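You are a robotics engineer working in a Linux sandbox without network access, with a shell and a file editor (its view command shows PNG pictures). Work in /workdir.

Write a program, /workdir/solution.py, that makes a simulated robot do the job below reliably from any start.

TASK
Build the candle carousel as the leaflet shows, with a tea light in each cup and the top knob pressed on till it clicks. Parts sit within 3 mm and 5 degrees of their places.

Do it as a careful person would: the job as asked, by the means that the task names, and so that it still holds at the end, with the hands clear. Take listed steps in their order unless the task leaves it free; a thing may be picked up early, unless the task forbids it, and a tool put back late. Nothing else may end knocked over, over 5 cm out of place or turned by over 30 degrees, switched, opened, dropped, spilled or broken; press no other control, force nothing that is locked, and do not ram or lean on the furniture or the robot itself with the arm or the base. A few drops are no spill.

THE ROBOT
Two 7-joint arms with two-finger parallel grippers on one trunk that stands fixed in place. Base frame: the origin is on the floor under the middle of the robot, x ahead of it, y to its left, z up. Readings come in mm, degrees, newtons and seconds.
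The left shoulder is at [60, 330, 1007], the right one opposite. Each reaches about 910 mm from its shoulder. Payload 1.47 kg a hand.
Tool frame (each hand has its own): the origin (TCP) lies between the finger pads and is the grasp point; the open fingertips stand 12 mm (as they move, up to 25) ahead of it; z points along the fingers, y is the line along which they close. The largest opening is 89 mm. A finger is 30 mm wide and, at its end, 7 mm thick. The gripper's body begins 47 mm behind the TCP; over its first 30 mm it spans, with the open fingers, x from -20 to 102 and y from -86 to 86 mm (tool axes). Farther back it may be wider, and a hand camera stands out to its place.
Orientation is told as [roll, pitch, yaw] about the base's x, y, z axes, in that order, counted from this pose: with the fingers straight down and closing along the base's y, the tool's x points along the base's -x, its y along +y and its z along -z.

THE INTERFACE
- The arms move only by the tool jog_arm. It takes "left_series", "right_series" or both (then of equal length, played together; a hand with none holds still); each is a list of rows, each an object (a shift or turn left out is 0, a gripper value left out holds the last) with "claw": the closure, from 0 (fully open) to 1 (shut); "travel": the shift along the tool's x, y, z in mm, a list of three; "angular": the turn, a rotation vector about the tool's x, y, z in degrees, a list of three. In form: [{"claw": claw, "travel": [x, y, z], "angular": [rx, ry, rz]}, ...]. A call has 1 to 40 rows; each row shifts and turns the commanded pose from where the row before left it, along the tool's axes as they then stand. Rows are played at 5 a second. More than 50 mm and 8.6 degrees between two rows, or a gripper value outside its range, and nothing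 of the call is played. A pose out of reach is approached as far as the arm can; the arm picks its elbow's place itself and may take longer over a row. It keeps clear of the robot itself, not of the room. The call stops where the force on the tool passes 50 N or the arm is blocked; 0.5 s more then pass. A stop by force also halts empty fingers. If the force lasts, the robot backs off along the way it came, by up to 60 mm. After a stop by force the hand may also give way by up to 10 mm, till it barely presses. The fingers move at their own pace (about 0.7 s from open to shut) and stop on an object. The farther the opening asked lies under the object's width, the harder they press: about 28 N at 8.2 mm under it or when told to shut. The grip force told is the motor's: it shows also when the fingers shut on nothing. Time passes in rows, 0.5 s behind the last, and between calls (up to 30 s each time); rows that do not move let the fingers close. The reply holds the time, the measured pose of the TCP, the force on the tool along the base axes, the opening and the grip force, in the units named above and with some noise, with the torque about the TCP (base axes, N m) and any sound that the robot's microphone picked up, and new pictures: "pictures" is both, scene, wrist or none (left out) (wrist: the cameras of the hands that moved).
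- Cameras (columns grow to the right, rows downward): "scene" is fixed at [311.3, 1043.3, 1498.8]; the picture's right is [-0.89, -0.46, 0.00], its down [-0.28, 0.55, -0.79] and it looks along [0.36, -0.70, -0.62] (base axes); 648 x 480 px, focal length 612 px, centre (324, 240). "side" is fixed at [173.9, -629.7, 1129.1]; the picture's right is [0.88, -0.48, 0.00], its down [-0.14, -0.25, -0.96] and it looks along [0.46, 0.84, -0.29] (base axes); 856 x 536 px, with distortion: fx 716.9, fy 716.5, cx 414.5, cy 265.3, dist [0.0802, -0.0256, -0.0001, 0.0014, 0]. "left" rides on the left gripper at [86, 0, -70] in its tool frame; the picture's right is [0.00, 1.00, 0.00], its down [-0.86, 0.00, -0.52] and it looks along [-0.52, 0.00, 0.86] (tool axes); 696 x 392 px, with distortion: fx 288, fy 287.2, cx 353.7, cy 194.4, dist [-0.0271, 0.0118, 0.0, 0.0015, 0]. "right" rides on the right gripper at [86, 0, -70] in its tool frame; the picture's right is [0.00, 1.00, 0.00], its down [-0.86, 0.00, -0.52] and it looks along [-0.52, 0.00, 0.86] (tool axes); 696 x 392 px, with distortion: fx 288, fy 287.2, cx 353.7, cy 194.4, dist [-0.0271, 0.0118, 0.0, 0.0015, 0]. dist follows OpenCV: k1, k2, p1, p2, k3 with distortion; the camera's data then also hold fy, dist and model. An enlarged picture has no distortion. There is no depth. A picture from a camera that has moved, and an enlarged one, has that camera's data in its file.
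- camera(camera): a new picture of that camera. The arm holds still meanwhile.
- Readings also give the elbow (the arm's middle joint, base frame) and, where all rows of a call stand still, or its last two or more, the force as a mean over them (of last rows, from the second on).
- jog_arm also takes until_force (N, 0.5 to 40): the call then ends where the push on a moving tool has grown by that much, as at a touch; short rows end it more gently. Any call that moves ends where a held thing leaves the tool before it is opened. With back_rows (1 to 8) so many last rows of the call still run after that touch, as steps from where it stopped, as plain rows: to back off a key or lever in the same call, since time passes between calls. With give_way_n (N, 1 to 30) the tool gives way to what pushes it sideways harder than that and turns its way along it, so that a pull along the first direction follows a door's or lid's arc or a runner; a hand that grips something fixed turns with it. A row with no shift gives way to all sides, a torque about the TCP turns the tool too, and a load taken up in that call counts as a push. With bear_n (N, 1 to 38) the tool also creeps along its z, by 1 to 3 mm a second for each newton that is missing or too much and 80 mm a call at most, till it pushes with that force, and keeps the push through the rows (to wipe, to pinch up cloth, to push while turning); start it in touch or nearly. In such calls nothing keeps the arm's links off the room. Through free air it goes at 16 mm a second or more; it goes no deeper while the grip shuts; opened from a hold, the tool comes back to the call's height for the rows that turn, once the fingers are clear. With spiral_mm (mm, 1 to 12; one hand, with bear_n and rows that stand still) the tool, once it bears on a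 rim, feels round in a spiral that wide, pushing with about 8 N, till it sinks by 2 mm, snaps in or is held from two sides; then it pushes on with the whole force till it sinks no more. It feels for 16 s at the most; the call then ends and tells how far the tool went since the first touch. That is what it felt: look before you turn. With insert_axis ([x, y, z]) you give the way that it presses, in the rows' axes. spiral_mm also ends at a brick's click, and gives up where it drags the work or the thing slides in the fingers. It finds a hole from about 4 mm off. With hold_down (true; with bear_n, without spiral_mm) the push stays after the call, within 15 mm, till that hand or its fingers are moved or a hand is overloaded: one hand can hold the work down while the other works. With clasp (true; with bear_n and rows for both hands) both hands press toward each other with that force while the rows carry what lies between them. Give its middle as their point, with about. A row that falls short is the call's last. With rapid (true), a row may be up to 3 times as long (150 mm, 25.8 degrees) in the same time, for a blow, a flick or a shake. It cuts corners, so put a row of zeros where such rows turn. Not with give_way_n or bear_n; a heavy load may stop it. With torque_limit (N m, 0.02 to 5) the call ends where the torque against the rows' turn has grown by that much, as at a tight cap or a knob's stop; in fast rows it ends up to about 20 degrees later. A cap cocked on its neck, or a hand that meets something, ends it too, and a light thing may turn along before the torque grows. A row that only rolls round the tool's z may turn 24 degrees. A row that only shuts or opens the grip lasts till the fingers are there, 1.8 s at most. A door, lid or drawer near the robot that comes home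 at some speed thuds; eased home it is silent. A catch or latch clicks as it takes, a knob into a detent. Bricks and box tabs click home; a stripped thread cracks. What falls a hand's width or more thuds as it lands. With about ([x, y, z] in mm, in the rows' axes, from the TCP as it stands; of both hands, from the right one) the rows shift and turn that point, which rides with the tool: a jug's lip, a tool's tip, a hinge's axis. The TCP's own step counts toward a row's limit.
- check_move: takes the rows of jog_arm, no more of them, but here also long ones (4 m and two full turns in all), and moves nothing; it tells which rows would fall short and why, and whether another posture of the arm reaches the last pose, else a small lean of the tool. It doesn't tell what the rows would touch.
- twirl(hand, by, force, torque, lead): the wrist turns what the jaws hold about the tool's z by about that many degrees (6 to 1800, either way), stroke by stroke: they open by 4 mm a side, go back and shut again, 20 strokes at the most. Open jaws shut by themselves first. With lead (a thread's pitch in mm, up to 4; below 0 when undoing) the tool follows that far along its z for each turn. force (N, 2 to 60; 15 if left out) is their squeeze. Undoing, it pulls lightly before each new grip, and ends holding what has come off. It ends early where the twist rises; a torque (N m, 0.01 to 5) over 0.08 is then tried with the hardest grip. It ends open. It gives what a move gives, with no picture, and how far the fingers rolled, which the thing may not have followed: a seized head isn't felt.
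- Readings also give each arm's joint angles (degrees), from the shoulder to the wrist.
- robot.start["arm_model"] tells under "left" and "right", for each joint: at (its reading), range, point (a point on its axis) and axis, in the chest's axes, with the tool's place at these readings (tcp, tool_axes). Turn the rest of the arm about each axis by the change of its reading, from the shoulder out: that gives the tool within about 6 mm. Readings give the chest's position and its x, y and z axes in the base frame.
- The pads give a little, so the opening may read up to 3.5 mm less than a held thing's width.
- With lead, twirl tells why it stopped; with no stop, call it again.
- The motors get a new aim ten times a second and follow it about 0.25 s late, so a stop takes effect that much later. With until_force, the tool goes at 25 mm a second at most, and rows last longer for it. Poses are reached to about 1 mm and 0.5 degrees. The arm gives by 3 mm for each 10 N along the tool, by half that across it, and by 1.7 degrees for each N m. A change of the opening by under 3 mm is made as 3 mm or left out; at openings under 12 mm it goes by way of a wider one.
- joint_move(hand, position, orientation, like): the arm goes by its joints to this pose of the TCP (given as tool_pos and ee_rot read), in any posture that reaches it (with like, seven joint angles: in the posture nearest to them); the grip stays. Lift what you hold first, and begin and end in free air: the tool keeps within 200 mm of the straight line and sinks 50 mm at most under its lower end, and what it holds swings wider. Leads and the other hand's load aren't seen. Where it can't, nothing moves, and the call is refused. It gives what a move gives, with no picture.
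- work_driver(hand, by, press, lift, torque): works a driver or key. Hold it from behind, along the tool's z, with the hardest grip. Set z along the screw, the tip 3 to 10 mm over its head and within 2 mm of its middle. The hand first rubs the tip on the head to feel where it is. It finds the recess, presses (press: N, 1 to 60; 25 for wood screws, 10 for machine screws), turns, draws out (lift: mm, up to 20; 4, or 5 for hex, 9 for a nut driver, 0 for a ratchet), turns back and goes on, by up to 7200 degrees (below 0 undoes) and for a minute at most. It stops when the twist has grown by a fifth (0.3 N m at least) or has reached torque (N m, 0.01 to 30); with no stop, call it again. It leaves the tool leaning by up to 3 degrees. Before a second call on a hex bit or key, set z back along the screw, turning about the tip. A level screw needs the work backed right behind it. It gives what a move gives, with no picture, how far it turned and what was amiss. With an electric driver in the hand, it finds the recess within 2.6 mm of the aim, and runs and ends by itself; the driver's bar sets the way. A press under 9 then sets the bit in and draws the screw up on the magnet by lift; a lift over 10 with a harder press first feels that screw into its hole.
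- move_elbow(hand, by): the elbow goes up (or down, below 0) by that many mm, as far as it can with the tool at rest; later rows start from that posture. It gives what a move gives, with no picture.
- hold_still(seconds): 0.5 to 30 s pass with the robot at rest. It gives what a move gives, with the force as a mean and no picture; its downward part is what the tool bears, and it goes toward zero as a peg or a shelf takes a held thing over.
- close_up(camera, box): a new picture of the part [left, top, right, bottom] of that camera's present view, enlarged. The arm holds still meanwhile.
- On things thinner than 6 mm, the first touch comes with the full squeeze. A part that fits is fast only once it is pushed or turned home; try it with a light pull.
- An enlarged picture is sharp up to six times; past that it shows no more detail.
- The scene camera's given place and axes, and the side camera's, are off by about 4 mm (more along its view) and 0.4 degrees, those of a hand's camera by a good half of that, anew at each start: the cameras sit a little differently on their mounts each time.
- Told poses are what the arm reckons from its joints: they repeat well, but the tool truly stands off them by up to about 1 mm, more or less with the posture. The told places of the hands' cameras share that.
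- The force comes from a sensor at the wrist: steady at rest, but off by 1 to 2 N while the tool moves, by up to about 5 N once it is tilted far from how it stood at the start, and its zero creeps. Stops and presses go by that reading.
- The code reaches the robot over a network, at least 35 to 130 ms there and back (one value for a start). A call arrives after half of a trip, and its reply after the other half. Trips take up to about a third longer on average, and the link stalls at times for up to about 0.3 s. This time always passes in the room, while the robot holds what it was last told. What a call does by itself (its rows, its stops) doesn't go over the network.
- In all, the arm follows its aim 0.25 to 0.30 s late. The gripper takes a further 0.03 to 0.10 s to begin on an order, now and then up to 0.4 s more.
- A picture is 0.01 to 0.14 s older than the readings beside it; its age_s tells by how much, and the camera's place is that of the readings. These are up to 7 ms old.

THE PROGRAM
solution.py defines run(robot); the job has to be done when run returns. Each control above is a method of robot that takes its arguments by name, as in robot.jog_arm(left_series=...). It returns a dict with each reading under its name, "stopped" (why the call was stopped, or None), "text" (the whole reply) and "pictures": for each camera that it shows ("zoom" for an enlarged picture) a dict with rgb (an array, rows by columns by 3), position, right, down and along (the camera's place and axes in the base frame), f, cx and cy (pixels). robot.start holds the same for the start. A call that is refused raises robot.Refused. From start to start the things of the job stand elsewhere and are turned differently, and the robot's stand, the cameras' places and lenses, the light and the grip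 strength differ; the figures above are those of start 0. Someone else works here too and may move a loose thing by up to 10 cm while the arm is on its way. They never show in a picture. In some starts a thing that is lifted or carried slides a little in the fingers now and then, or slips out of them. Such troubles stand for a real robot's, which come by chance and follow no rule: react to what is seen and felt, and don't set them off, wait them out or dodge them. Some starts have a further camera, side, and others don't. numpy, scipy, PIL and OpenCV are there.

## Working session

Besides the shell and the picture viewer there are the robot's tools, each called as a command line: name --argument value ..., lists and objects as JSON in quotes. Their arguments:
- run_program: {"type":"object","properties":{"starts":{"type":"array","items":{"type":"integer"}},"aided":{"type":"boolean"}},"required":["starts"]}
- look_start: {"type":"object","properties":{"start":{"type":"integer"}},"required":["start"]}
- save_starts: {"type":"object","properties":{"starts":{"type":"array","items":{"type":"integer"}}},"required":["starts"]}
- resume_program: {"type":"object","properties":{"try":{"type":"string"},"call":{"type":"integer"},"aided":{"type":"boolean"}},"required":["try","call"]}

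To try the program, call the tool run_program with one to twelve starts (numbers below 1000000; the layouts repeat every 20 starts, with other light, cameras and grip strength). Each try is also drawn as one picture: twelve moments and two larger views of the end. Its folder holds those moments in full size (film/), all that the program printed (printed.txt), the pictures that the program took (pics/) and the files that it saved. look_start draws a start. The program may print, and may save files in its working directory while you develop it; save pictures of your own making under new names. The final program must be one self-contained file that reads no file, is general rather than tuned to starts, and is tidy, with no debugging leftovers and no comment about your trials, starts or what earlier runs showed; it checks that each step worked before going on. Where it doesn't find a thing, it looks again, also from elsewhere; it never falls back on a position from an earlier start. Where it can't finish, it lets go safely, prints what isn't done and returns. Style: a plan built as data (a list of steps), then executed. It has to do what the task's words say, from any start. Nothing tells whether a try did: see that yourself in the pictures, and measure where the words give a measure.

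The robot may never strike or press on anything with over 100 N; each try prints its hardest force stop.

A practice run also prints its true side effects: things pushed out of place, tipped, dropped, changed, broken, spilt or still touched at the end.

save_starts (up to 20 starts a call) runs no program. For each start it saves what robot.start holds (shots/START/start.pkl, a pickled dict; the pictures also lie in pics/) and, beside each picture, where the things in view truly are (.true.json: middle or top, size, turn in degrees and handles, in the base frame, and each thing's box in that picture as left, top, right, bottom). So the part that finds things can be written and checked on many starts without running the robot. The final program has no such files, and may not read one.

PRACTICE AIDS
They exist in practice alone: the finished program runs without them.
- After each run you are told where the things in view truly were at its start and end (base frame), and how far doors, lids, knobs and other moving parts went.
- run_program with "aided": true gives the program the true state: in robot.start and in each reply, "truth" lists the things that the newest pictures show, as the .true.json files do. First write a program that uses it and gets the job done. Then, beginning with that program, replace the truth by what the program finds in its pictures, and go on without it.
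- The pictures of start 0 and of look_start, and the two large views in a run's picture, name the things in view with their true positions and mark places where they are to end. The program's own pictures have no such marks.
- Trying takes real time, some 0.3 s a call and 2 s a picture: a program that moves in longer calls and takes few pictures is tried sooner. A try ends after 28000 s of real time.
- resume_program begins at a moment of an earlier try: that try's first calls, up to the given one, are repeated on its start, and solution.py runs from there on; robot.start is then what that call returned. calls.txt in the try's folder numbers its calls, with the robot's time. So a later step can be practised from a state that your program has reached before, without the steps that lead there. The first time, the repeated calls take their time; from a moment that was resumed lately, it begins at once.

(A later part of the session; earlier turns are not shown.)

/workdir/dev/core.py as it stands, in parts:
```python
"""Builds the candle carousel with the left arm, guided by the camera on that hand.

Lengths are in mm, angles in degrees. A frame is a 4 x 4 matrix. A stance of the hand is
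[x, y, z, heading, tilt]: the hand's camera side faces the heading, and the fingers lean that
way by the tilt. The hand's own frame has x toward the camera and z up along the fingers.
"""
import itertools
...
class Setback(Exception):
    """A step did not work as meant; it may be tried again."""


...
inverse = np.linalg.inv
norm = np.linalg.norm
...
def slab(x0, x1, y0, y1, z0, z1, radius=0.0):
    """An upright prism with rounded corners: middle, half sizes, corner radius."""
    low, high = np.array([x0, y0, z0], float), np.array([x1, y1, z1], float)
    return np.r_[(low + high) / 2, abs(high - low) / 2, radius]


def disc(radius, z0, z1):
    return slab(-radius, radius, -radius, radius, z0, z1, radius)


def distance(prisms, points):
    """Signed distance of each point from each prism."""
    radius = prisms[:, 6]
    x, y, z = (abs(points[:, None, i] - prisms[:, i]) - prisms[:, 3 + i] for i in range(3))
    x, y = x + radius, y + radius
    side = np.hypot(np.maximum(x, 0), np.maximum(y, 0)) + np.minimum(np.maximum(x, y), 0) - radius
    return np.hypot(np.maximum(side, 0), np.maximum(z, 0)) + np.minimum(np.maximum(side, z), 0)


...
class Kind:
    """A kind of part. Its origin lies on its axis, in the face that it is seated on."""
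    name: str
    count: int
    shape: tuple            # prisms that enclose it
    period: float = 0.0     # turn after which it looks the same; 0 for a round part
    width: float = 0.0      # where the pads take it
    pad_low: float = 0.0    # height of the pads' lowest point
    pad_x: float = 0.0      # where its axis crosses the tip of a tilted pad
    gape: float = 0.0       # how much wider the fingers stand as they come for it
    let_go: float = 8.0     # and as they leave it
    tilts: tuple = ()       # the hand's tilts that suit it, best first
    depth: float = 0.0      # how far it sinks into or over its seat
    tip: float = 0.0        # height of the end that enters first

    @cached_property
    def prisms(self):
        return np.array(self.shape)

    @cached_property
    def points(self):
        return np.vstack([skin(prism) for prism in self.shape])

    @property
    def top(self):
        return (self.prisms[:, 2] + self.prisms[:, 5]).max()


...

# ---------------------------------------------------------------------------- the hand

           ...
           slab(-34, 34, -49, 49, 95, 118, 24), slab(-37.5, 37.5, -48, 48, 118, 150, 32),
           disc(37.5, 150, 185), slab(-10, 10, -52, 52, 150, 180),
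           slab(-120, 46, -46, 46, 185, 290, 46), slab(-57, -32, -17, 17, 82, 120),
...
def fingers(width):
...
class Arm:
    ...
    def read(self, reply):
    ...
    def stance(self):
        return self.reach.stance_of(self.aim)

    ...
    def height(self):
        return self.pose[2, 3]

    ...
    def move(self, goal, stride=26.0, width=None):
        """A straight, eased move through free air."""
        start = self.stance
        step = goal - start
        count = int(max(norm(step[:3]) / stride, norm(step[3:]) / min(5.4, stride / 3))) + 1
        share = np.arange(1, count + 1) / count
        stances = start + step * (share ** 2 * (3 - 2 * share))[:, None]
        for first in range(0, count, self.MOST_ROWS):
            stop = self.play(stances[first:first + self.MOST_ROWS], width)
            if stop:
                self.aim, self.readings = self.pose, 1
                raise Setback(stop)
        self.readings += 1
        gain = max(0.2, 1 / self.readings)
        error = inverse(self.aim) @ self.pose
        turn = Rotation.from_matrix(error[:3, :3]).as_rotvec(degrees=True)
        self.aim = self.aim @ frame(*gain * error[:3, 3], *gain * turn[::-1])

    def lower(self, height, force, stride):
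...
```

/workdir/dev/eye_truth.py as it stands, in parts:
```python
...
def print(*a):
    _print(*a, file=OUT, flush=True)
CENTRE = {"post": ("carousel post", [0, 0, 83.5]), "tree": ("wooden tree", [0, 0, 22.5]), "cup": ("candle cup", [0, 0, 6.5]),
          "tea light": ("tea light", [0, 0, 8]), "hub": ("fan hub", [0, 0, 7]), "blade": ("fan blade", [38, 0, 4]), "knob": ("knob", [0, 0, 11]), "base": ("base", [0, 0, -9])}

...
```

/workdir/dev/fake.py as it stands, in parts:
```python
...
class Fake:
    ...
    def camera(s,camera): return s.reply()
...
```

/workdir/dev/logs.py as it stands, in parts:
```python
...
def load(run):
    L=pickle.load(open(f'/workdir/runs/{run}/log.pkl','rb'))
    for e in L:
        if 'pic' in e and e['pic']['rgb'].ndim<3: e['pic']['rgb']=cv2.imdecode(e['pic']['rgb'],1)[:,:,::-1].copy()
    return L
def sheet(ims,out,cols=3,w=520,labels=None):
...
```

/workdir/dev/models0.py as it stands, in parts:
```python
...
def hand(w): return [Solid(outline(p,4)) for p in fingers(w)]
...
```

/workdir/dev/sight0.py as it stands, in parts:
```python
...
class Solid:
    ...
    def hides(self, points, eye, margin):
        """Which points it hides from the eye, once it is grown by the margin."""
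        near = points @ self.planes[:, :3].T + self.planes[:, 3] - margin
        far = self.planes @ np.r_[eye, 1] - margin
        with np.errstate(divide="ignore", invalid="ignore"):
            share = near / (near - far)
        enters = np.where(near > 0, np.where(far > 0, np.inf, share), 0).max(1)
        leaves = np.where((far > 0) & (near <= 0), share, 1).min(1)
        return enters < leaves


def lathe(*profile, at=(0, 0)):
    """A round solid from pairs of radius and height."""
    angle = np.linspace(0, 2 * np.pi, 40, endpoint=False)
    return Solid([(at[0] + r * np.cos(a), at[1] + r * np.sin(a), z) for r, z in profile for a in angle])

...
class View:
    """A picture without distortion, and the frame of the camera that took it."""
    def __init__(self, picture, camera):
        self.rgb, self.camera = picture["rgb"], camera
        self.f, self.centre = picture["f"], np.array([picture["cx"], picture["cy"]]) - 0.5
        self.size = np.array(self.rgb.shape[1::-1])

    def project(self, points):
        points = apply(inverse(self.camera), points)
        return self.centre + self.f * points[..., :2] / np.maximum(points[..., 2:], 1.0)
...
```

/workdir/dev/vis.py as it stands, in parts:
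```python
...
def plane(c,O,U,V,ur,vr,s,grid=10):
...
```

View /tmp/s1.png

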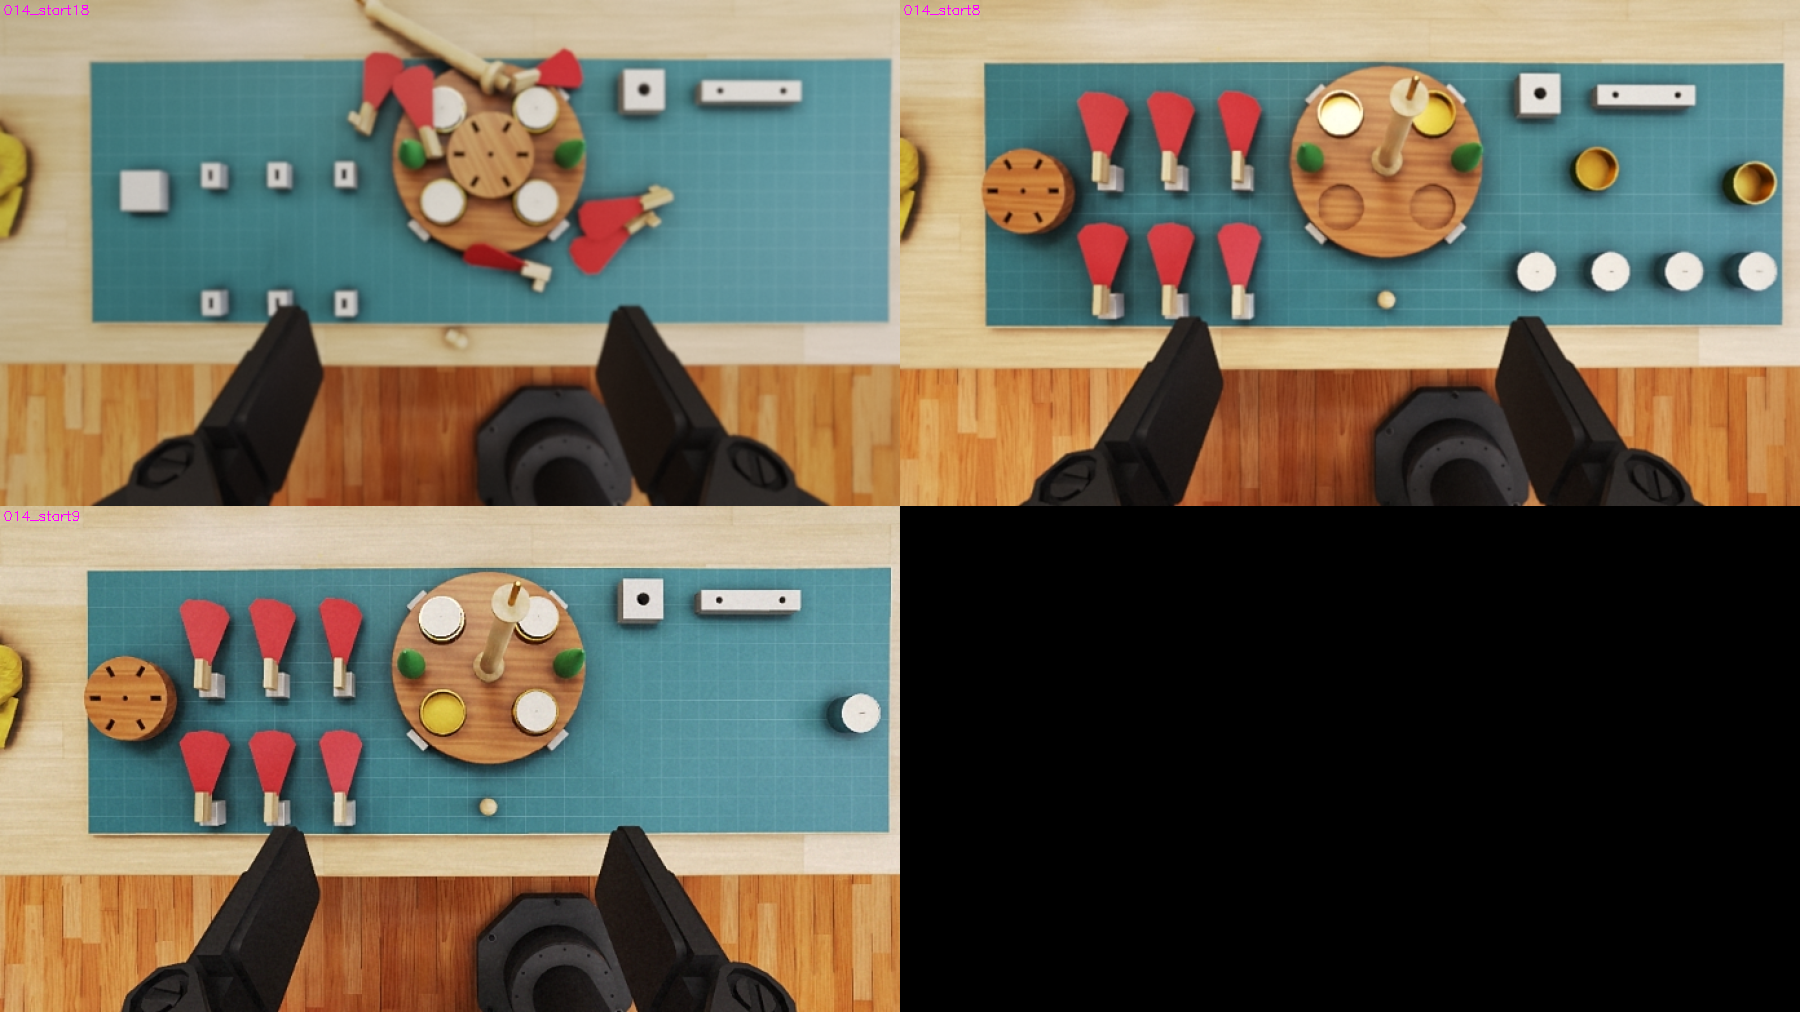

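```bash
cd /workdir/dev && mkdir -p old && cp core.py job.py eye_truth.py old/ && cat > p1_kit.py <<'E'
"""Builds the candle carousel with the left arm, guided by the camera on that hand.

Lengths are in mm, angles in degrees. A frame is a 4 x 4 matrix. A stance of the hand is
[x, y, z, heading, tilt]: the hand's camera side faces the heading, and the fingers lean that
way by the tilt. The hand's own frame has x toward the camera and z up along the fingers.
"""
import itertools
from collections import Counter
from dataclasses import dataclass
from functools import cached_property

import cv2
import numpy as np
from numpy.linalg import inv as inverse, norm
from scipy.sparse.csgraph import dijkstra
from scipy.spatial import ConvexHull
from scipy.spatial.transform import Rotation


class Setback(Exception):
    """A step did not work as meant; it may be tried again."""


# ---------------------------------------------------------------------------- geometry

def frame(x=0.0, y=0.0, z=0.0, yaw=0.0, pitch=0.0, roll=0.0):
    (cy, cp, cr), (sy, sp, sr) = (f(np.radians([yaw, pitch, roll])) for f in (np.cos, np.sin))
    return np.array([[cy * cp, cy * sp * sr - sy * cr, cy * sp * cr + sy * sr, x],
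                     [sy * cp, sy * sp * sr + cy * cr, sy * sp * cr - cy * sr, y],
                     [-sp, cp * sr, cp * cr, z],
                     [0.0, 0.0, 0.0, 1.0]])


def nudge(change):
    """The frame for a small shift along x, y, z and a small turn about them."""
    return frame(*change[:3], *change[:2:-1])


def apply(matrix, points):
    return np.asarray(points) @ matrix[:3, :3].T + matrix[:3, 3]


def wrap(angle, period=360.0):
    return (angle + period / 2) % period - period / 2


def yaw_of(matrix):
    return np.degrees(np.arctan2(matrix[1, 0], matrix[0, 0]))


def lean_of(matrix):
    return np.degrees(np.arccos(np.clip(matrix[2, 2], -1, 1)))


def upright(matrix, yaw=None):
    return frame(*matrix[:3, 3], yaw_of(matrix) if yaw is None else yaw)


def hand_frame(stance):
    return frame(*stance[:4], -stance[4])


def shifted(stance, ahead=0.0, left=0.0, up=0.0, tilt=0.0):
    """The stance moved level along and across its heading, raised, and tilted further."""
    return np.r_[apply(frame(*stance[:4]), [ahead, left, up]), stance[3], stance[4] + tilt]


def slab(x0, x1, y0, y1, z0, z1, radius=0.0):
    """An upright prism with rounded corners: middle, half sizes, corner radius."""
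    low, high = np.array([x0, y0, z0], float), np.array([x1, y1, z1], float)
    return np.r_[(low + high) / 2, abs(high - low) / 2, radius]


def corners_of(prism):
    return prism[:3] + prism[3:6] * list(itertools.product((-1, 1), repeat=3))


def distance(prisms, points):
    """Signed distance of each point from each prism."""
    radius = prisms[:, 6]
    x, y, z = (abs(points[:, None, i] - prisms[:, i]) - prisms[:, 3 + i] for i in range(3))
    x, y = x + radius, y + radius
    side = np.hypot(np.maximum(x, 0), np.maximum(y, 0)) + np.minimum(np.maximum(x, y), 0) - radius
    return np.hypot(np.maximum(side, 0), np.maximum(z, 0)) + np.minimum(np.maximum(side, z), 0)


class Solid:
    """A convex piece: its faces, and points along its edges with the two faces beside each."""

    def __init__(self, corners, rounding=0.0):
        self.corners = corners = np.array(corners, float)
        self.prism = slab(*np.c_[corners.min(0), corners.max(0)].ravel(), rounding)
        hull = ConvexHull(corners)
        self.planes = np.unique(hull.equations.round(4), axis=0)
        face, corner = np.nonzero(hull.neighbors > np.arange(hull.nsimplex)[:, None])
        sides = hull.equations[np.c_[face, hull.neighbors[face, corner]]]
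        start, end = (corners[hull.simplices[face, (corner + k) % 3]] for k in (1, 2))
        evenness = (sides[:, 0, :3] * sides[:, 1, :3]).sum(1)
        count = np.ceil(norm(end - start, axis=1)).astype(int) * (evenness < 0.9999)
        edge = np.repeat(np.arange(len(count)), count)
        self.steps = (end - start)[edge] / count[edge, None]
        self.points = start[edge] + self.steps * np.concatenate([np.arange(n) + 0.5 for n in count])[:, None]
        self.sides, self.sharp = sides[edge], evenness[edge] < 0.8

    def edges(self, eye):
        """Points of its outline and its sharp edges as the eye sees them, and steps along them."""
        facing = (self.sides @ np.r_[eye, 1] > 0).sum(1)
        seen = (facing == 1) | (facing == 2) & self.sharp
        points, steps = self.points[seen], self.steps[seen]
        along = np.cross(self.sides[seen, :, :3].sum(1), points - eye)
        along *= (steps * along).sum(1, keepdims=True) / (along ** 2).sum(1, keepdims=True)
        return points, np.where(self.sharp[seen, None], steps, along)

    def hides(self, points, eye, margin):
        """Which points it hides from the eye, once it is grown by the margin."""
        near = points @ self.planes[:, :3].T + self.planes[:, 3] - margin
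        far = self.planes @ np.r_[eye, 1] - margin
        with np.errstate(divide="ignore", invalid="ignore"):
            share = near / (near - far)
        enters = np.where(near > 0, np.where(far > 0, np.inf, share), 0).max(1)
        return enters < np.where((far > 0) & (near <= 0), share, 1).min(1)

    def filling(self):
        """Points spread over its edges and through it."""
        spacing = 3.5 + self.prism[3:5].min() / 15
        grid = np.meshgrid(*(np.linspace(-h, h, 2 + int(2 * h / spacing)) for h in self.prism[3:6]))
        grid = np.stack(grid, -1).reshape(-1, 3) + self.prism[:3]
        inside = (grid @ self.planes[:, :3].T + self.planes[:, 3]).max(1) < 0.1
        points = np.vstack([self.points[self.sharp], self.points, grid[inside]])
        return points[np.unique(np.round(points / spacing), axis=0, return_index=True)[1]]


def lathe(*profile, x=0.0, y=0.0):
    """A round solid from pairs of radius and height."""
    turn = np.linspace(0, 2 * np.pi, 40, endpoint=False)
    return Solid([(x + r * np.cos(a), y + r * np.sin(a), z) for r, z in profile for a in turn],
                 rounding=max(r for r, _ in profile))


def block(*bounds, yaw=0.0):
    return Solid(apply(frame(yaw=yaw), corners_of(slab(*bounds))))


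def hole(radius, z, x=0.0, y=0.0):
    """The mouth of a hole in a level face."""
    return lathe((radius, z), (radius - 0.6, z - 0.6), x=x, y=y)


# ---------------------------------------------------------------------------- the kit

@dataclass(frozen=True, eq=False)
class Kind:
    """A kind of part. Its origin lies on its axis, in the face that it is seated on."""
    name: str
    count: int
    colour: tuple           # ranges of hue and of saturation of its first solid
    body: tuple             # convex solids
    peg: tuple = ()         # and those that a holder or its seat hides
    marks: tuple = ()       # mouths of holes
    period: float = 0.0     # turn after which it looks the same; 0 for a round part
    stand: float = 0.0      # height of the holder that it comes on
    width: float = 0.0      # where the pads take it
    pad_low: float = 0.0    # height of the pads' lowest point
    pad_x: float = 0.0      # where its axis crosses the tip of a tilted pad
    gape: float = 18.0      # how much wider the fingers stand as they come for it
    let_go: float = 8.0     # and as they leave it
    tilts: tuple = (0, 4, 8, 12, 16, 20, 24, 28)    # the hand's tilts that suit it, best first
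    hover: float = 45.0     # the hand's height over its grip as it looks at it
    depth: float = 0.0      # how far it sinks into or over its seat
    peek: tuple = (0, 0, 25)    # from where the hand looks at the seat: ahead, aside, up

    @cached_property
    def prisms(self):
        return np.array([solid.prism for solid in self.body + self.peg])

    @cached_property
    def points(self):
        return np.vstack([solid.filling() for solid in self.body + self.peg])

    @property
    def top(self):
        return (self.prisms[:, 2] + self.prisms[:, 5]).max()

    @property
    def tip(self):
        """The middle of the end that enters its seat first."""
        return np.array([0, 0, -self.depth if self.peg else 0])


TEAL, WOOD, PALE = (165, 215, 0.25, 1), (18, 40, 0.33, 0.9), (18, 62, 0.1, 0.75)
RED, GREEN, GOLD, WHITE = (-25, 12, 0.3, 1), (80, 155, 0.3, 1), (28, 64, 0.2, 1), (-180, 180, 0, 0.22)
TREE_HOLES = [(0, -74), (0, 74)]
RECESSES = list(itertools.product((-45, 45), repeat=2))
SLOTS = range(0, 360, 60)
VANE = [(x, side * y, z) for x, y in ((18, 6.2), (71, 21.9), (80.1, 15), (82.9, 0))
        for side in (-1, 1) for z in (-1, 1)]
BALL = [(8.5 * np.cos(a), 14 + 8.5 * np.sin(a)) for a in np.radians(np.linspace(-45, 85, 12))]

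BASE = Kind("base", 1, WOOD, (lathe((95.1, -18), (95.1, 0)),), period=180, stand=18,
            marks=(hole(6.5, 0), *(hole(3.5, 0, *place) for place in TREE_HOLES),
                   *(hole(22.5, 0, *place) for place in RECESSES)))
POST = Kind("post", 1, PALE,
            (lathe((9, 10), (7.2, 146)), lathe((15, 0), (15, 5.5), (9, 10)),
             lathe((7.2, 146), (11, 152), (11, 155)), lathe((2, 155), (2, 177.5), (1, 179))),
            peg=(lathe((6, -12), (6, 0)),), stand=14, width=15, pad_low=103, pad_x=0.5, gape=28,
            let_go=24, tilts=(26, 30), hover=90, depth=12, peek=(0, 0, 22))
TREE = Kind("tree", 2, GREEN,
            (lathe((10.8, 26), (6, 40)), lathe((13, 8), (13, 16), (9.6, 26)),
             lathe((7.4, 40), (1.2, 56)), lathe((6, 0), (6, 8))),
            peg=(lathe((3, -11), (3, 0)),), stand=12, width=26, pad_low=3.5, pad_x=-6, gape=16,
            tilts=(28, 32, 24, 36), hover=65, depth=11, peek=(0, 0, 22))
CUP = Kind("cup", 4, GOLD, (lathe((21.4, 0), (21.55, 13)),), marks=(hole(19.7, 13),),
           width=42.5, pad_low=6, pad_x=-7, depth=5)
LIGHT = Kind("tea light", 4, WHITE, (lathe((19.05, 0), (19.05, 16)),),
             width=37.6, pad_low=9.5, pad_x=-7, depth=12, peek=(-12, 0, 34))
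HUB = Kind("hub", 1, WOOD, (lathe((41, 0), (41, 14)),), period=60, stand=12,
           marks=(hole(2.3, 14), *(block(24.8, 35.2, -2.2, 2.2, 13.4, 14, yaw=yaw) for yaw in SLOTS)),
           width=81, pad_low=-2, gape=8, tilts=(16, 12, 20, 8, 24, 4, 0), depth=24, peek=(-50, 0, 45))
BLADE = Kind("blade", 6, RED, (Solid(apply(frame(z=8, roll=35), VANE)), block(-7.2, 22, -4, 4, 0, 14)),
             peg=(block(-5, 5, -2, 2, -12, 0),), period=360, stand=14, width=8, pad_low=2.5,
             pad_x=-1, gape=16, let_go=5, depth=12, peek=(0, 22, 42))
KNOB = Kind("knob", 1, PALE, (lathe(*BALL), lathe((7, 0), (7, 9))),
            width=17, pad_low=10.5, let_go=5, depth=10, peek=(-25, 0, 35))

SEATS = {POST: (BASE, [frame()]),
         TREE: (BASE, [frame(*place) for place in TREE_HOLES]),
         CUP: (BASE, [frame(*place, -CUP.depth) for place in RECESSES]),
         LIGHT: (CUP, [frame(z=1)]),
         HUB: (POST, [frame(z=155, yaw=30)]),
         BLADE: (HUB, [frame(z=14, yaw=yaw) @ frame(x=30) for yaw in SLOTS]),
         KNOB: (HUB, [frame(z=14)])}


@dataclass(eq=False)
class Thing:
    """A part in the room. Its place is given in the frame of its host: a part or the arm."""
    kind: Kind
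    place: np.ndarray
    host: object = None
    seat: int = None

    @property
    def pose(self):
        return self.place if self.host is None else self.host.pose @ self.place

    @property
    def position(self):
        return self.pose[:3, 3]

    def put(self, pose):
        self.place = pose if self.host is None else inverse(self.host.pose) @ pose

    def hand_to(self, host, seat=None):
        pose, self.host, self.seat = self.pose, host, seat
        self.put(pose)


E
python3 - <<'E'
src=open('/workdir/dev/old/core.py').read()
a=src.index('# ---------------------------------------------------------------------------- the hand')
t=src[a:]
t=t.replace("disc(37.5, 150, 185)","slab(-37.5, 37.5, -37.5, 37.5, 150, 185, 37.5)")
t=t.replace("""        error = inverse(self.aim) @ self.pose
        turn = Rotation.from_matrix(error[:3, :3]).as_rotvec(degrees=True)
        self.aim = self.aim @ frame(*gain * error[:3, 3], *gain * turn[::-1])
""","""        error = inverse(self.aim) @ self.pose
        turn = Rotation.from_matrix(error[:3, :3]).as_rotvec(degrees=True)
        self.aim = self.aim @ nudge(gain * np.r_[error[:3, 3], turn])
""")
open('/workdir/dev/p2_hand.py','w').write(t+"\n\n")
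E
cat > p3_sight.py <<'E'
# ---------------------------------------------------------------------------- seeing

def plate(half_width, tip, end, inner, outer, rounding):
    """A flat piece of a finger, with rounded corners at its tip."""
    arc = np.radians(np.linspace(0, 90, 5))
    rim = [(half_width - rounding * (1 - np.cos(a)), tip + rounding * (1 - np.sin(a))) for a in arc]
    return Solid([(side * x, y, z) for x, z in rim + [(half_width, end)]
                  for side in (-1, 1) for y in (inner, outer)])


OPEN_FINGERS = [piece for side in (-1, 1) for piece in
                (plate(16.1, -11.5, 28.3, side * 46.5, side * 51.5, 3.8),
                 plate(14.7, -10.4, 27.1, side * 44.6, side * 46.5, 2.8))]


class View:
    """A picture without distortion, and the frame of the camera that took it."""
    FAINTEST, WEIGHT, GUESSES = 1.0, 40.0, 900

    def __init__(self, picture, camera):
        self.rgb, self.camera = picture["rgb"].astype(np.float32) / 255, camera
        self.into_camera = inverse(camera)
        self.f, self.centre = picture["f"], np.array([picture["cx"], picture["cy"]]) - 0.5
        self.size = np.array(self.rgb.shape[1::-1])

    def project(self, points):
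        points = apply(self.into_camera, points)
        return self.centre + self.f * points[..., :2] / np.maximum(points[..., 2:], 1.0)

    def cast(self, pixels, height):
        """Where the rays through these pixels meet a level plane."""
        rays = np.c_[(pixels - self.centre) / self.f, np.ones(len(pixels))] @ self.camera[:3, :3].T
        return self.camera[:3, 3] + rays * (height - self.camera[2, 3]) / np.minimum(rays[:, 2:], -0.2)

    def mask(self, colour):
        hue, saturation, value = cv2.split(cv2.cvtColor(cv2.blur(self.rgb, (3, 3)), cv2.COLOR_RGB2HSV))
        return (((hue - colour[0]) % 360 <= colour[1] - colour[0]) & (value > 0.2)
                & (colour[2] <= saturation) & (saturation <= colour[3])).astype(np.uint8)

    @cached_property
    def edges(self):
        """At each pixel a vector: the edge's share of the strongest nearby, at twice its angle."""
        lab = cv2.GaussianBlur(cv2.cvtColor(self.rgb, cv2.COLOR_RGB2Lab), (0, 0), 1.0)
        slope = (cv2.Scharr(lab, -1, 1, 0) + 1j * cv2.Scharr(lab, -1, 0, 1)) / 32
        strongest = cv2.dilate((abs(slope) ** 2).sum(2), np.ones((7, 7)))
        edges = (slope ** 2).sum(2) / (cv2.GaussianBlur(strongest, (0, 0), 1.5) + self.FAINTEST ** 2)
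        return np.dstack([edges.real, edges.imag]).astype(np.float32)

    def blurred(self, blur):
        return cv2.GaussianBlur(self.edges, (0, 0), blur) * float(np.hypot(1, blur / 1.2))

    @staticmethod
    def support(edges, pixels, normals):
        """How well the edges bear out each row of pixels with these normals, up to 1."""
        found = cv2.remap(edges, pixels.astype(np.float32), None, cv2.INTER_LINEAR)
        return (found * normals).sum(-1).mean(-1)

    def outline(self, solids, pose, others=(), most=600):
        """Evenly spread points of the edges in sight, their normals, and the share in sight."""
        eye = self.camera[:3, 3]
        pieces = [solid.edges(apply(inverse(pose), eye)) for solid in solids]
        points, steps = (np.vstack(part) for part in zip(*pieces))
        points, steps = apply(pose, points), steps @ pose[:3, :3].T
        along = (self.project(points + steps) - self.project(points)) @ [1, 1j]
        length = np.cumsum(abs(along))
        chosen = np.unique(np.searchsorted(length, np.linspace(0, length[-1], most, endpoint=False)))

        def unhidden(chosen, solids, place, margin):
            back = inverse(place)
            for solid in solids:
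                chosen = chosen[~solid.hides(apply(back, points[chosen]), apply(back, eye), margin)]
            return chosen

        chosen = whole = unhidden(chosen, solids, pose, -0.25)
        pixels = self.project(points[chosen])
        chosen = chosen[((pixels > 4) & (pixels < self.size - 5)).all(1)]
        for other, place in others:
            around = self.project(apply(place, np.vstack([solid.corners for solid in other])))
            if (around.max(0) > pixels.min(0) - 9).all() and (around.min(0) < pixels.max(0) + 9).all():
                chosen = unhidden(chosen, other, place, 1.2)
        normals = -np.exp(2j * np.angle(along[chosen]))
        return points[chosen], np.c_[normals.real, normals.imag], len(chosen) / max(len(whole), 1)

    def fit(self, solids, pose, spread, axes, others=()):
        """The pose near the given one that the edges bear out best, and their support for it.

        The spread tells how far the pose may be off, along and about the axes. The support is
        None if too little of the solids is in sight."""
        def moved(change):
            return axes @ nudge(change * spread) @ inverse(axes) @ pose

        chance, best = np.random.default_rng(0), np.zeros(6)
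        for rounds, stride in ((7, 1.3), (5, 0.15), (0, 0)):
            points, normals, share = self.outline(solids, moved(best), others)
            if share < 0.2:
                return pose, None
            local, pixels = apply(inverse(moved(best)), points), self.project(points)
            slopes = np.array([self.project(apply(moved(best + step), local)) - pixels
                               for step in np.eye(6) / 100]) * 100
            effect = np.sqrt((slopes ** 2).sum(2).mean(1))
            guesses, stride = best[None], np.full(6, stride)
            for _ in range(rounds):
                guesses = chance.normal(chance.choice(guesses, self.GUESSES), stride)
                support = self.support(self.blurred(0.15 * (stride * effect).max()),
                                       pixels + np.tensordot(guesses - best, slopes, 1), normals)
                guesses = guesses[np.argsort((guesses ** 2).sum(1) / 2 - self.WEIGHT * support)[:30]]
                stride = np.clip(guesses.std(0), 0.4 * stride, 0.7 * stride)
            best = guesses[:10].mean(0)
        return moved(best), self.support(self.edges, pixels[None], normals)[0]

    def likely_poses(self, kind, solids, rests, tiles, tile):
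        """For each rest and tile of the table, the pose that colour and edges speak for most."""
        edges, mask = self.blurred(1.5), self.mask(kind.colour).astype(np.float32)
        main = kind.body[0].points
        spots = (main[::len(main) // 16] + main.mean(0)) / 2
        shifts = np.array(list(itertools.product(*[np.arange(-tile / 2, tile / 2, 2)] * 2, [0])))
        for rest, middle in itertools.product(rests, tiles):
            pose = frame(*middle) @ rest
            pixels = self.project(apply(pose, spots) + shifts[:, None]).astype(np.float32)
            colour = cv2.remap(mask, pixels, None, cv2.INTER_NEAREST).mean(1)
            fitting = colour > 0.6
            if fitting.any():
                points, normals, share = self.outline(solids, pose, most=200)
                if share > 0.4:
                    pixels = self.project(points + shifts[fitting, None])
                    score = self.support(edges, pixels, normals) * colour[fitting]
                    yield score.max(), frame(*shifts[fitting][score.argmax()]) @ pose


E
cat > build.sh <<'E'
#!/bin/bash
# build.sh [dev]
cd /workdir/dev; cat p1_kit.py p2_hand.py p3_sight.py p4_eye.py p5_job.py > final.py 2>/dev/null
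if [ "$1" = dev ]; then cat final.py harness.py > ../solution.py; elif [ "$1" = final ]; then cp final.py ../solution.py; fi
E
chmod +x build.sh; ./build.sh
cat > off.py <<'E'
import os; os.environ['OMP_NUM_THREADS']='1'; os.environ['OPENBLAS_NUM_THREADS']='1'
from final import *; from logs import *; import time, sys
cv2.setNumThreads(1); np.set_printoptions(precision=2, suppress=True, linewidth=170)
K={k.name:k for k in (BASE,POST,TREE,CUP,LIGHT,HUB,BLADE,KNOB)}
OFF=pickle.load(open('/workdir/dev/off.pkl','rb'))
def camera_of(p):
    T = np.eye(4); T[:3, :3] = np.c_[p["right"], p["down"], p["along"]]; T[:3, 3] = p["position"]
    u, _, vt = np.linalg.svd(T[:3, :3]); T[:3, :3] = u @ vt
    return T
def poses_of(e):
    T = e['things']
    def pose(i):
        name, place, host, seat = T[i]
        return place if host is None else (e['hand'] if host == 'hand' else pose(host)) @ place
    return [pose(i) for i in range(len(T))]
def view_of(e,off):
    p=pic(e); C=camera_of(p); C[:3,3]-=e['hand'][:3,:3]@off
    if 'dist' in p:
        A=np.array([[p['f'],0,p['cx']-.5],[0,p['fy'],p['cy']-.5],[0,0,1]]); B=A.copy(); B[1,1]=B[0,0]
        p['rgb']=cv2.undistort(p['rgb'],A,np.array(p['dist']),None,B)
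    return View(p,C)
def others_of(e,i,P):
    return [([Solid(corners_of(p)) for p in fingers(e['width'])],e['hand'])]+[(K[t[0]].body,P[k]) for k,t in enumerate(e['things']) if k!=i]
def draw(view, solids, pose, others=(), s=2, im=None, crop=False, gamma=1):
    if im is None: im = cv2.resize((view.rgb**gamma*255).astype(np.uint8), None, fx=s, fy=s, interpolation=cv2.INTER_CUBIC)
    P, N, _ = view.outline(solids, pose, others)
    if not len(P): return im
    U = view.project(P); sup = view.support(view.edges,U[:,None], N[:,None])
    for u, q in zip((U + .5) * s - .5, sup):
        cv2.circle(im, tuple(np.round(u * 16).astype(int)), 12, (0, 0, 255) if q > .4 else (255, 0, 255), -1, cv2.LINE_AA, 4)
    if crop:
        lo = np.maximum((U.min(0) - 15) * s, 0).astype(int); hi = ((U.max(0) + 15) * s).astype(int)
        im = im[lo[1]:hi[1], lo[0]:hi[0]]
    return im
E
cat > t7.py <<'E'
from off import *
from multiprocessing import Pool
def one(r):
    res=[]; est={}
    for n,e in enumerate(raw(r)):
        tag=e['tag'][0]
        if tag not in('hover','held','host','seated','placed'): continue
        i=e['tag'][1]; P=poses_of(e); k=K[e['things'][i][0]]; v=view_of(e,OFF[r]); O=others_of(e,i,P)
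        held=e['things'][i][2]=='hand'; solids=k.body+k.marks+(k.peg if tag=='held' else ())
        if held: sp=np.array([1.5,.5,1.5,.5,2.5,.7 if k.period else 0]); axes=e['hand']
        else:
            t={HUB:1,BLADE:1.5}.get(k,.3) if tag!='placed' else 2
            sp=np.array([1.5,1.5,1,t,t,{BASE:.5,HUB:3,BLADE:2}.get(k,0)]); axes=P[i]
        T,q=v.fit(solids,P[i],sp,axes,O)
        # false place
        F=frame(*(upright(e['hand'])[:3,:3]@[12,9,0]))@P[i]
        _,qf=v.fit(solids,F,sp*[1.5,1.5,1,1,1,1],frame(*(F-P[i])[:3,3])@axes,O) if tag in('hover','placed') else (0,None)
        res.append(dict(r=r,n=n,tag=tag,i=i,k=k.name,T=T,T0=P[i],q=q,qf=qf,hand=e['hand'],th=e['things']))
    return res
if __name__=='__main__':
    t=time.time(); R=sum(Pool(2).map(one,[r for r in RUNS if r!='014_start18']),[]); pickle.dump(R,open('/tmp/R.pkl','wb')); print(time.time()-t)
E
timeout 578 python3 t7.py
```

```text
253.40414333343506
```

```bash
cd /workdir/dev && cat > t8.py <<'E'
from off import *
R=pickle.load(open('/tmp/R.pkl','rb'))
for k in K:
  for tag in ('hover','held','host','seated','placed'):
    X=[x for x in R if x['k']==k and x['tag']==tag]
    if not X: continue
    q=np.array([x['q'] for x in X if x['q'] is not None]); qf=np.array([x['qf'] for x in X if x['qf'] is not None])
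    D=np.array([np.r_[(x['T'][:3,3]-x['T0'][:3,3]),Rotation.from_matrix(x['T'][:3,:3]@x['T0'][:3,:3].T).as_rotvec(degrees=True)].reshape(2,3)@upright(x['hand'])[:3,:3] for x in X]).reshape(-1,6)
    print(k[:5].ljust(5),tag.ljust(6),len(X),len(X)-len(q),'q',np.percentile(q,[0,5,50]) if len(q) else '','false',np.percentile(qf,[50,100]) if len(qf) else '','med',np.median(D,0).round(1),'sd',D.std(0).round(1))
print('seat residual: seated part minus seat from host picture (hand axes)')
for k in K.values():
    if k is BASE: continue
    D=[];W=[]
    for a,b,c,d in zip(R,R[1:],R[2:],R[3:]):
        if (a['tag'],b['tag'],c['tag'],d['tag'])==('held','host','seated','placed') and a['k']==k.name and b['q']:
            seat=b['T']@SEATS[k][1][d['th'][d['i']][3]]
            inhand=c['hand']@inverse(a['hand'])@a['T']
            U=upright(c['hand'])[:3,:3]
            D.append(np.r_[(apply(inhand,k.tip)-apply(seat,k.tip))@U,(c['T'][:3,3]-seat[:3,3])@U,(d['T'][:3,3]-seat[:3,3])@U]); W.append(a['r'])
    D=np.array(D); print(k.name,len(D)); print('   med',np.median(D,0)); print('   mad',1.48*np.median(abs(D-np.median(D,0)),0)); print('   max',abs(D).max(0),W[abs(D[:,6:]).max(1).argmax()])
E
python3 t8.py
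```

```text
base  host   132 1 q [0.64 0.66 0.76] false  med [-0.  -0.1 -0.2  0.1  0.  -0. ] sd [0.5 0.5 0.5 0.1 0.1 0.2]
post  hover  19 0 q [0.58 0.58 0.6 ] false [0.05 0.1 ] med [ 0.  -0.   0.5 -0.  -0.1 -0. ] sd [0.7 0.7 0.4 0.1 0.2 0. ]
post  held   19 0 q [0.62 0.62 0.63] false  med [-0.7 -0.1  1.8 -0.1  0.8 -0. ] sd [0.8 0.6 1.  0.1 0.3 0.1]
post  host   16 0 q [0.68 0.72 0.76] false  med [-0.2 -0.2  0.6 -0.  -0.   0. ] sd [0.6 0.8 0.5 0.1 0.1 0. ]
post  seated 19 0 q [0.61 0.62 0.64] false  med [-0.9 -0.1  0.9 -0.1  0.9 -0. ] sd [0.8 0.6 1.1 0.1 0.3 0.1]
post  placed 19 0 q [0.64 0.64 0.66] false [0.07 0.24] med [-0.2 -0.   0.4 -0.  -0.   0. ] sd [0.7 0.7 0.3 0.1 0.2 0. ]
tree  hover  38 0 q [0.51 0.52 0.54] false [0.01 0.03] med [-0.2  0.2  0.4 -0.  -0.  -0. ] sd [0.5 0.6 0.5 0.1 0.1 0. ]
tree  held   38 0 q [0.27 0.3  0.59] false  med [-0.2  0.1  0.5 -0.   0.1 -0. ] sd [0.4 0.4 0.6 0.5 0.4 0.3]
tree  seated 38 0 q [0.3 0.3 0.6] false  med [-0.3  0.1  0.5  0.   0.3  0. ] sd [0.5 0.4 0.8 0.5 1.2 0.3]
tree  placed 38 0 q [0.57 0.58 0.59] false [0.02 0.07] med [-0.2  0.   0.5 -0.   0.   0. ] sd [0.5 0.5 0.4 0.1 0.2 0. ]
cup   hover  79 0 q [0.03 0.64 0.66] false [0.05 0.09] med [-0.3  0.  -0.1 -0.   0.  -0. ] sd [0.5 0.6 0.6 0.  0.1 0. ]
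cup   held   75 0 q [0.47 0.5  0.57] false  med [-0.5 -0.1  0.1 -0.1  0.4 -0. ] sd [0.7 0.6 0.6 0.1 0.5 0. ]
cup   host   66 0 q [0.52 0.52 0.58] false  med [-0.1 -0.2  0.3 -0.  -0.  -0. ] sd [0.5 0.6 0.5 0.  0.  0. ]
cup   seated 75 0 q [0.3  0.5  0.54] false  med [-0.5 -0.1  0.2 -0.1  0.5 -0. ] sd [0.7 0.6 0.7 0.2 1.5 0. ]
cup   placed 75 0 q [0.39 0.57 0.59] false [0.08 0.13] med [-0.1 -0.2  0.1 -0.1  0.1 -0. ] sd [0.6 0.6 0.5 0.2 0.4 0. ]
tea l hover  71 0 q [0.01 0.61 0.64] false [0.02 0.08] med [-0.3  0.1  0.  -0.   0.1 -0. ] sd [0.5 0.5 0.5 0.  0.1 0. ]
tea l held   66 0 q [0.64 0.66 0.7 ] false  med [-1.7 -0.  -1.  -0.   1.1 -0. ] sd [0.7 0.4 0.7 0.2 0.3 0. ]
tea l seated 66 0 q [0.72 0.76 0.82] false  med [-1.2  0.  -0.8 -0.   0.8 -0. ] sd [0.6 0.5 0.5 0.2 0.3 0. ]
tea l placed 66 0 q [0.7  0.75 0.84] false [0.12 0.34] med [-0.1 -0.1  0.8 -0.   0.2  0. ] sd [0.7 0.7 0.5 0.2 0.8 0. ]
hub   hover  16 0 q [0.79 0.8  0.81] false [0.04 0.06] med [-0.   0.3  0.1 -0.1  0.2  0. ] sd [0.5 0.5 0.4 0.1 0.1 0.1]
hub   held   16 0 q [0.58 0.58 0.6 ] false  med [-0.1 -0.1 -0.  -0.1  0.3 -0.1] sd [0.4 0.4 0.6 0.3 0.2 0.3]
hub   host   89 0 q [0.57 0.6  0.64] false  med [-0.  -0.1 -0.2  0.   0.2  0.3] sd [0.6 0.6 0.5 0.2 0.6 0.4]
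hub   seated 16 0 q [0.57 0.57 0.59] false  med [-0.1 -0.  -0.  -0.1  0.3  0. ] sd [0.4 0.5 0.5 0.3 0.2 0.3]
hub   placed 16 0 q [0.66 0.67 0.68] false [0.03 0.04] med [ 0.   0.1 -0.1  0.   0.2 -0.1] sd [0.3 0.5 0.5 0.1 0.1 0.4]
blade hover  92 6 q [0.   0.03 0.64] false [0.16 0.27] med [ 0.   0.   0.3 -0.4  0.1  0. ] sd [0.6 0.5 0.4 0.3 0.2 0.2]
blade held   78 0 q [0.51 0.53 0.56] false  med [-0.1  0.2  0.4 -0.   0.1 -0.1] sd [0.7 0.6 0.5 0.1 0.6 0.2]
blade seated 78 0 q [0.51 0.52 0.56] false  med [-0.2  0.2  0.5 -0.1  0.1 -0.1] sd [0.8 0.6 0.7 0.1 0.7 0.2]
blade placed 78 0 q [0.06 0.57 0.6 ] false [0.1  0.37] med [0.3 0.1 0.  0.1 2.3 0. ] sd [0.6 0.7 0.4 0.4 0.4 0.5]
knob  hover  11 0 q [0.69 0.69 0.72] false [0.1  0.15] med [ 0.  -2.   0.7  0.   0.1 -0. ] sd [0.7 2.1 0.5 0.1 0.  0. ]
knob  held   11 0 q [0.3  0.36 0.49] false  med [ 0.1 -0.1  0.7 -0.4  0.   0. ] sd [0.4 0.5 0.7 0.4 0.3 0. ]
knob  seated 11 0 q [0.38 0.43 0.51] false  med [-0.3  0.1  1.2  0.   0.9 -0. ] sd [1.1 0.4 0.7 0.2 0.6 0. ]
knob  placed 11 0 q [0.06 0.23 0.64] false [0.11 0.14] med [ 0.2 -0.3  2.4 -0.  -0.3  0. ] sd [0.8 0.3 1.  0.5 0.7 0. ]
seat residual: seated part minus seat from host picture (hand axes)
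post 19
   med [-0.4   0.2   0.99 -0.27  0.16  0.94 -0.19  0.14  0.45]
   mad [0.63 0.26 0.26 0.44 0.35 0.28 0.31 0.35 0.16]
   max [1.66 1.03 1.93 1.04 0.66 1.88 1.04 1.01 0.82] 012_start2
tree 38
   med [0.54 0.11 0.77 0.29 0.19 0.77 0.15 0.28 0.65]
   mad [0.5  0.51 0.55 0.66 0.43 0.42 0.49 0.24 0.24]
   max [ 1.82  1.64 10.37  1.87  1.51 10.31  1.04  0.91  1.17] 014_start9
cup 74
   med [-0.4  -0.07  0.63 -0.25  0.03  0.58 -0.01 -0.    0.54]
   mad [0.52 0.51 0.64 0.53 0.61 0.7  0.53 0.55 0.44]
   max [2.55 1.44 3.98 2.53 1.24 4.95 1.47 1.13 1.39] 014_start13
tea light 66
   med [-1.46  0.13  2.03 -1.2   0.1   2.15 -0.24  0.06  0.44]
   mad [0.72 0.61 0.76 0.55 0.55 0.47 0.72 0.56 0.15]
   max [2.85 1.6  4.77 2.58 1.44 4.1  1.63 1.63 2.14] 014_start13
hub 16
   med [ 0.11  0.27 -0.78  0.32  0.23 -0.65  0.25  0.06 -0.67]
   mad [0.35 0.32 0.24 0.37 0.37 0.33 0.19 0.22 0.37]
   max [1.41 0.95 1.22 1.41 1.13 1.44 0.55 0.49 1.25] 014_start16
blade 78
   med [-0.39  0.    0.04 -0.37 -0.03  0.25  0.27  0.1   0.31]
   mad [0.71 0.7  0.89 0.58 0.63 0.87 0.38 0.5  0.54]
   max [ 2.38  1.45 10.77  1.78  1.63 10.98  1.31  1.24  1.74] 014_start9
knob 11
   med [ 1.62 -0.65  2.33  1.39 -0.44  2.79  0.06 -0.04  2.69]
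   mad [0.82 0.4  0.71 0.65 0.57 0.16 0.46 0.12 0.44]
   max [2.85 1.46 3.32 2.56 1.48 4.03 2.26 1.23 3.15] 014_start12
```

```bash
cd /workdir/dev && cat > t9.py <<'E'
from off import *
R=pickle.load(open('/tmp/R.pkl','rb'))
def show(x,crop=True,s=3):
    e=raw(x['r'])[x['n']]; k=K[x['k']]; P=poses_of(e)
    return draw(view_of(e,OFF[x['r']]),k.body+k.marks+(k.peg if x['tag']=='held' else ()),x['T'],others_of(e,x['i'],P),s=s,crop=crop)
sel=lambda k,t:sorted([x for x in R if x['k']==k and x['tag']==t],key=lambda x:x['q'] or 0)
print([(x['r'],x['i'],x['q'] and round(x['q'],2)) for x in sel('blade','hover')[:16]])
print([(x['r'],x['i'],x['q'] and round(x['q'],2)) for x in sel('blade','placed')[:4]+sel('knob','placed')[:3]+sel('tree','held')[:8]+sel('cup','placed')[:2]])
X=[x for x in sel('tea light','held') if x['r']=='014_start9'][:2]+sel('tree','held')[:1]+sel('knob','held')[:1]+sel('knob','held')[-1:]+[x for x in sel('cup','held') if x['r']=='014_start9'][:1]
sheet([show(x) for x in X],'/tmp/s1.png',3,600,[x['r']+' %.2f'%x['q'] for x in X])
E
python3 t9.py
```

```text
[('013_start4', 18, None), ('013_start4', 15, None), ('013_start5', 18, None), ('013_start5', 15, None), ('013_start6', 18, None), ('013_start6', 15, None), ('013_start4', 19, np.float64(0.0)), ('013_start6', 19, np.float64(0.01)), ('013_start5', 19, np.float64(0.01)), ('013_start4', 15, np.float64(0.02)), ('013_start6', 15, np.float64(0.03)), ('013_start5', 15, np.float64(0.04)), ('012_start1', 17, np.float64(0.6)), ('014_start9', 18, np.float64(0.62)), ('014_start17', 15, np.float64(0.62)), ('014_start17', 18, np.float64(0.62))]
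[('014_start11', 19, np.float64(0.06)), ('013_start5', 15, np.float64(0.56)), ('014_start14', 15, np.float64(0.56)), ('014_start11', 15, np.float64(0.57)), ('014_start8', 5, np.float64(0.06)), ('014_start9', 5, np.float64(0.4)), ('014_start10', 5, np.float64(0.42)), ('013_start7', 2, np.float64(0.27)), ('012_start1', 2, np.float64(0.3)), ('014_start9', 3, np.float64(0.3)), ('014_start9', 2, np.float64(0.31)), ('013_start6', 3, np.float64(0.32)), ('014_start16', 2, np.float64(0.48)), ('014_start15', 2, np.float64(0.56)), ('014_start16', 3, np.float64(0.56)), ('014_start13', 6, np.float64(0.39)), ('014_start9', 7, np.float64(0.54))]
```

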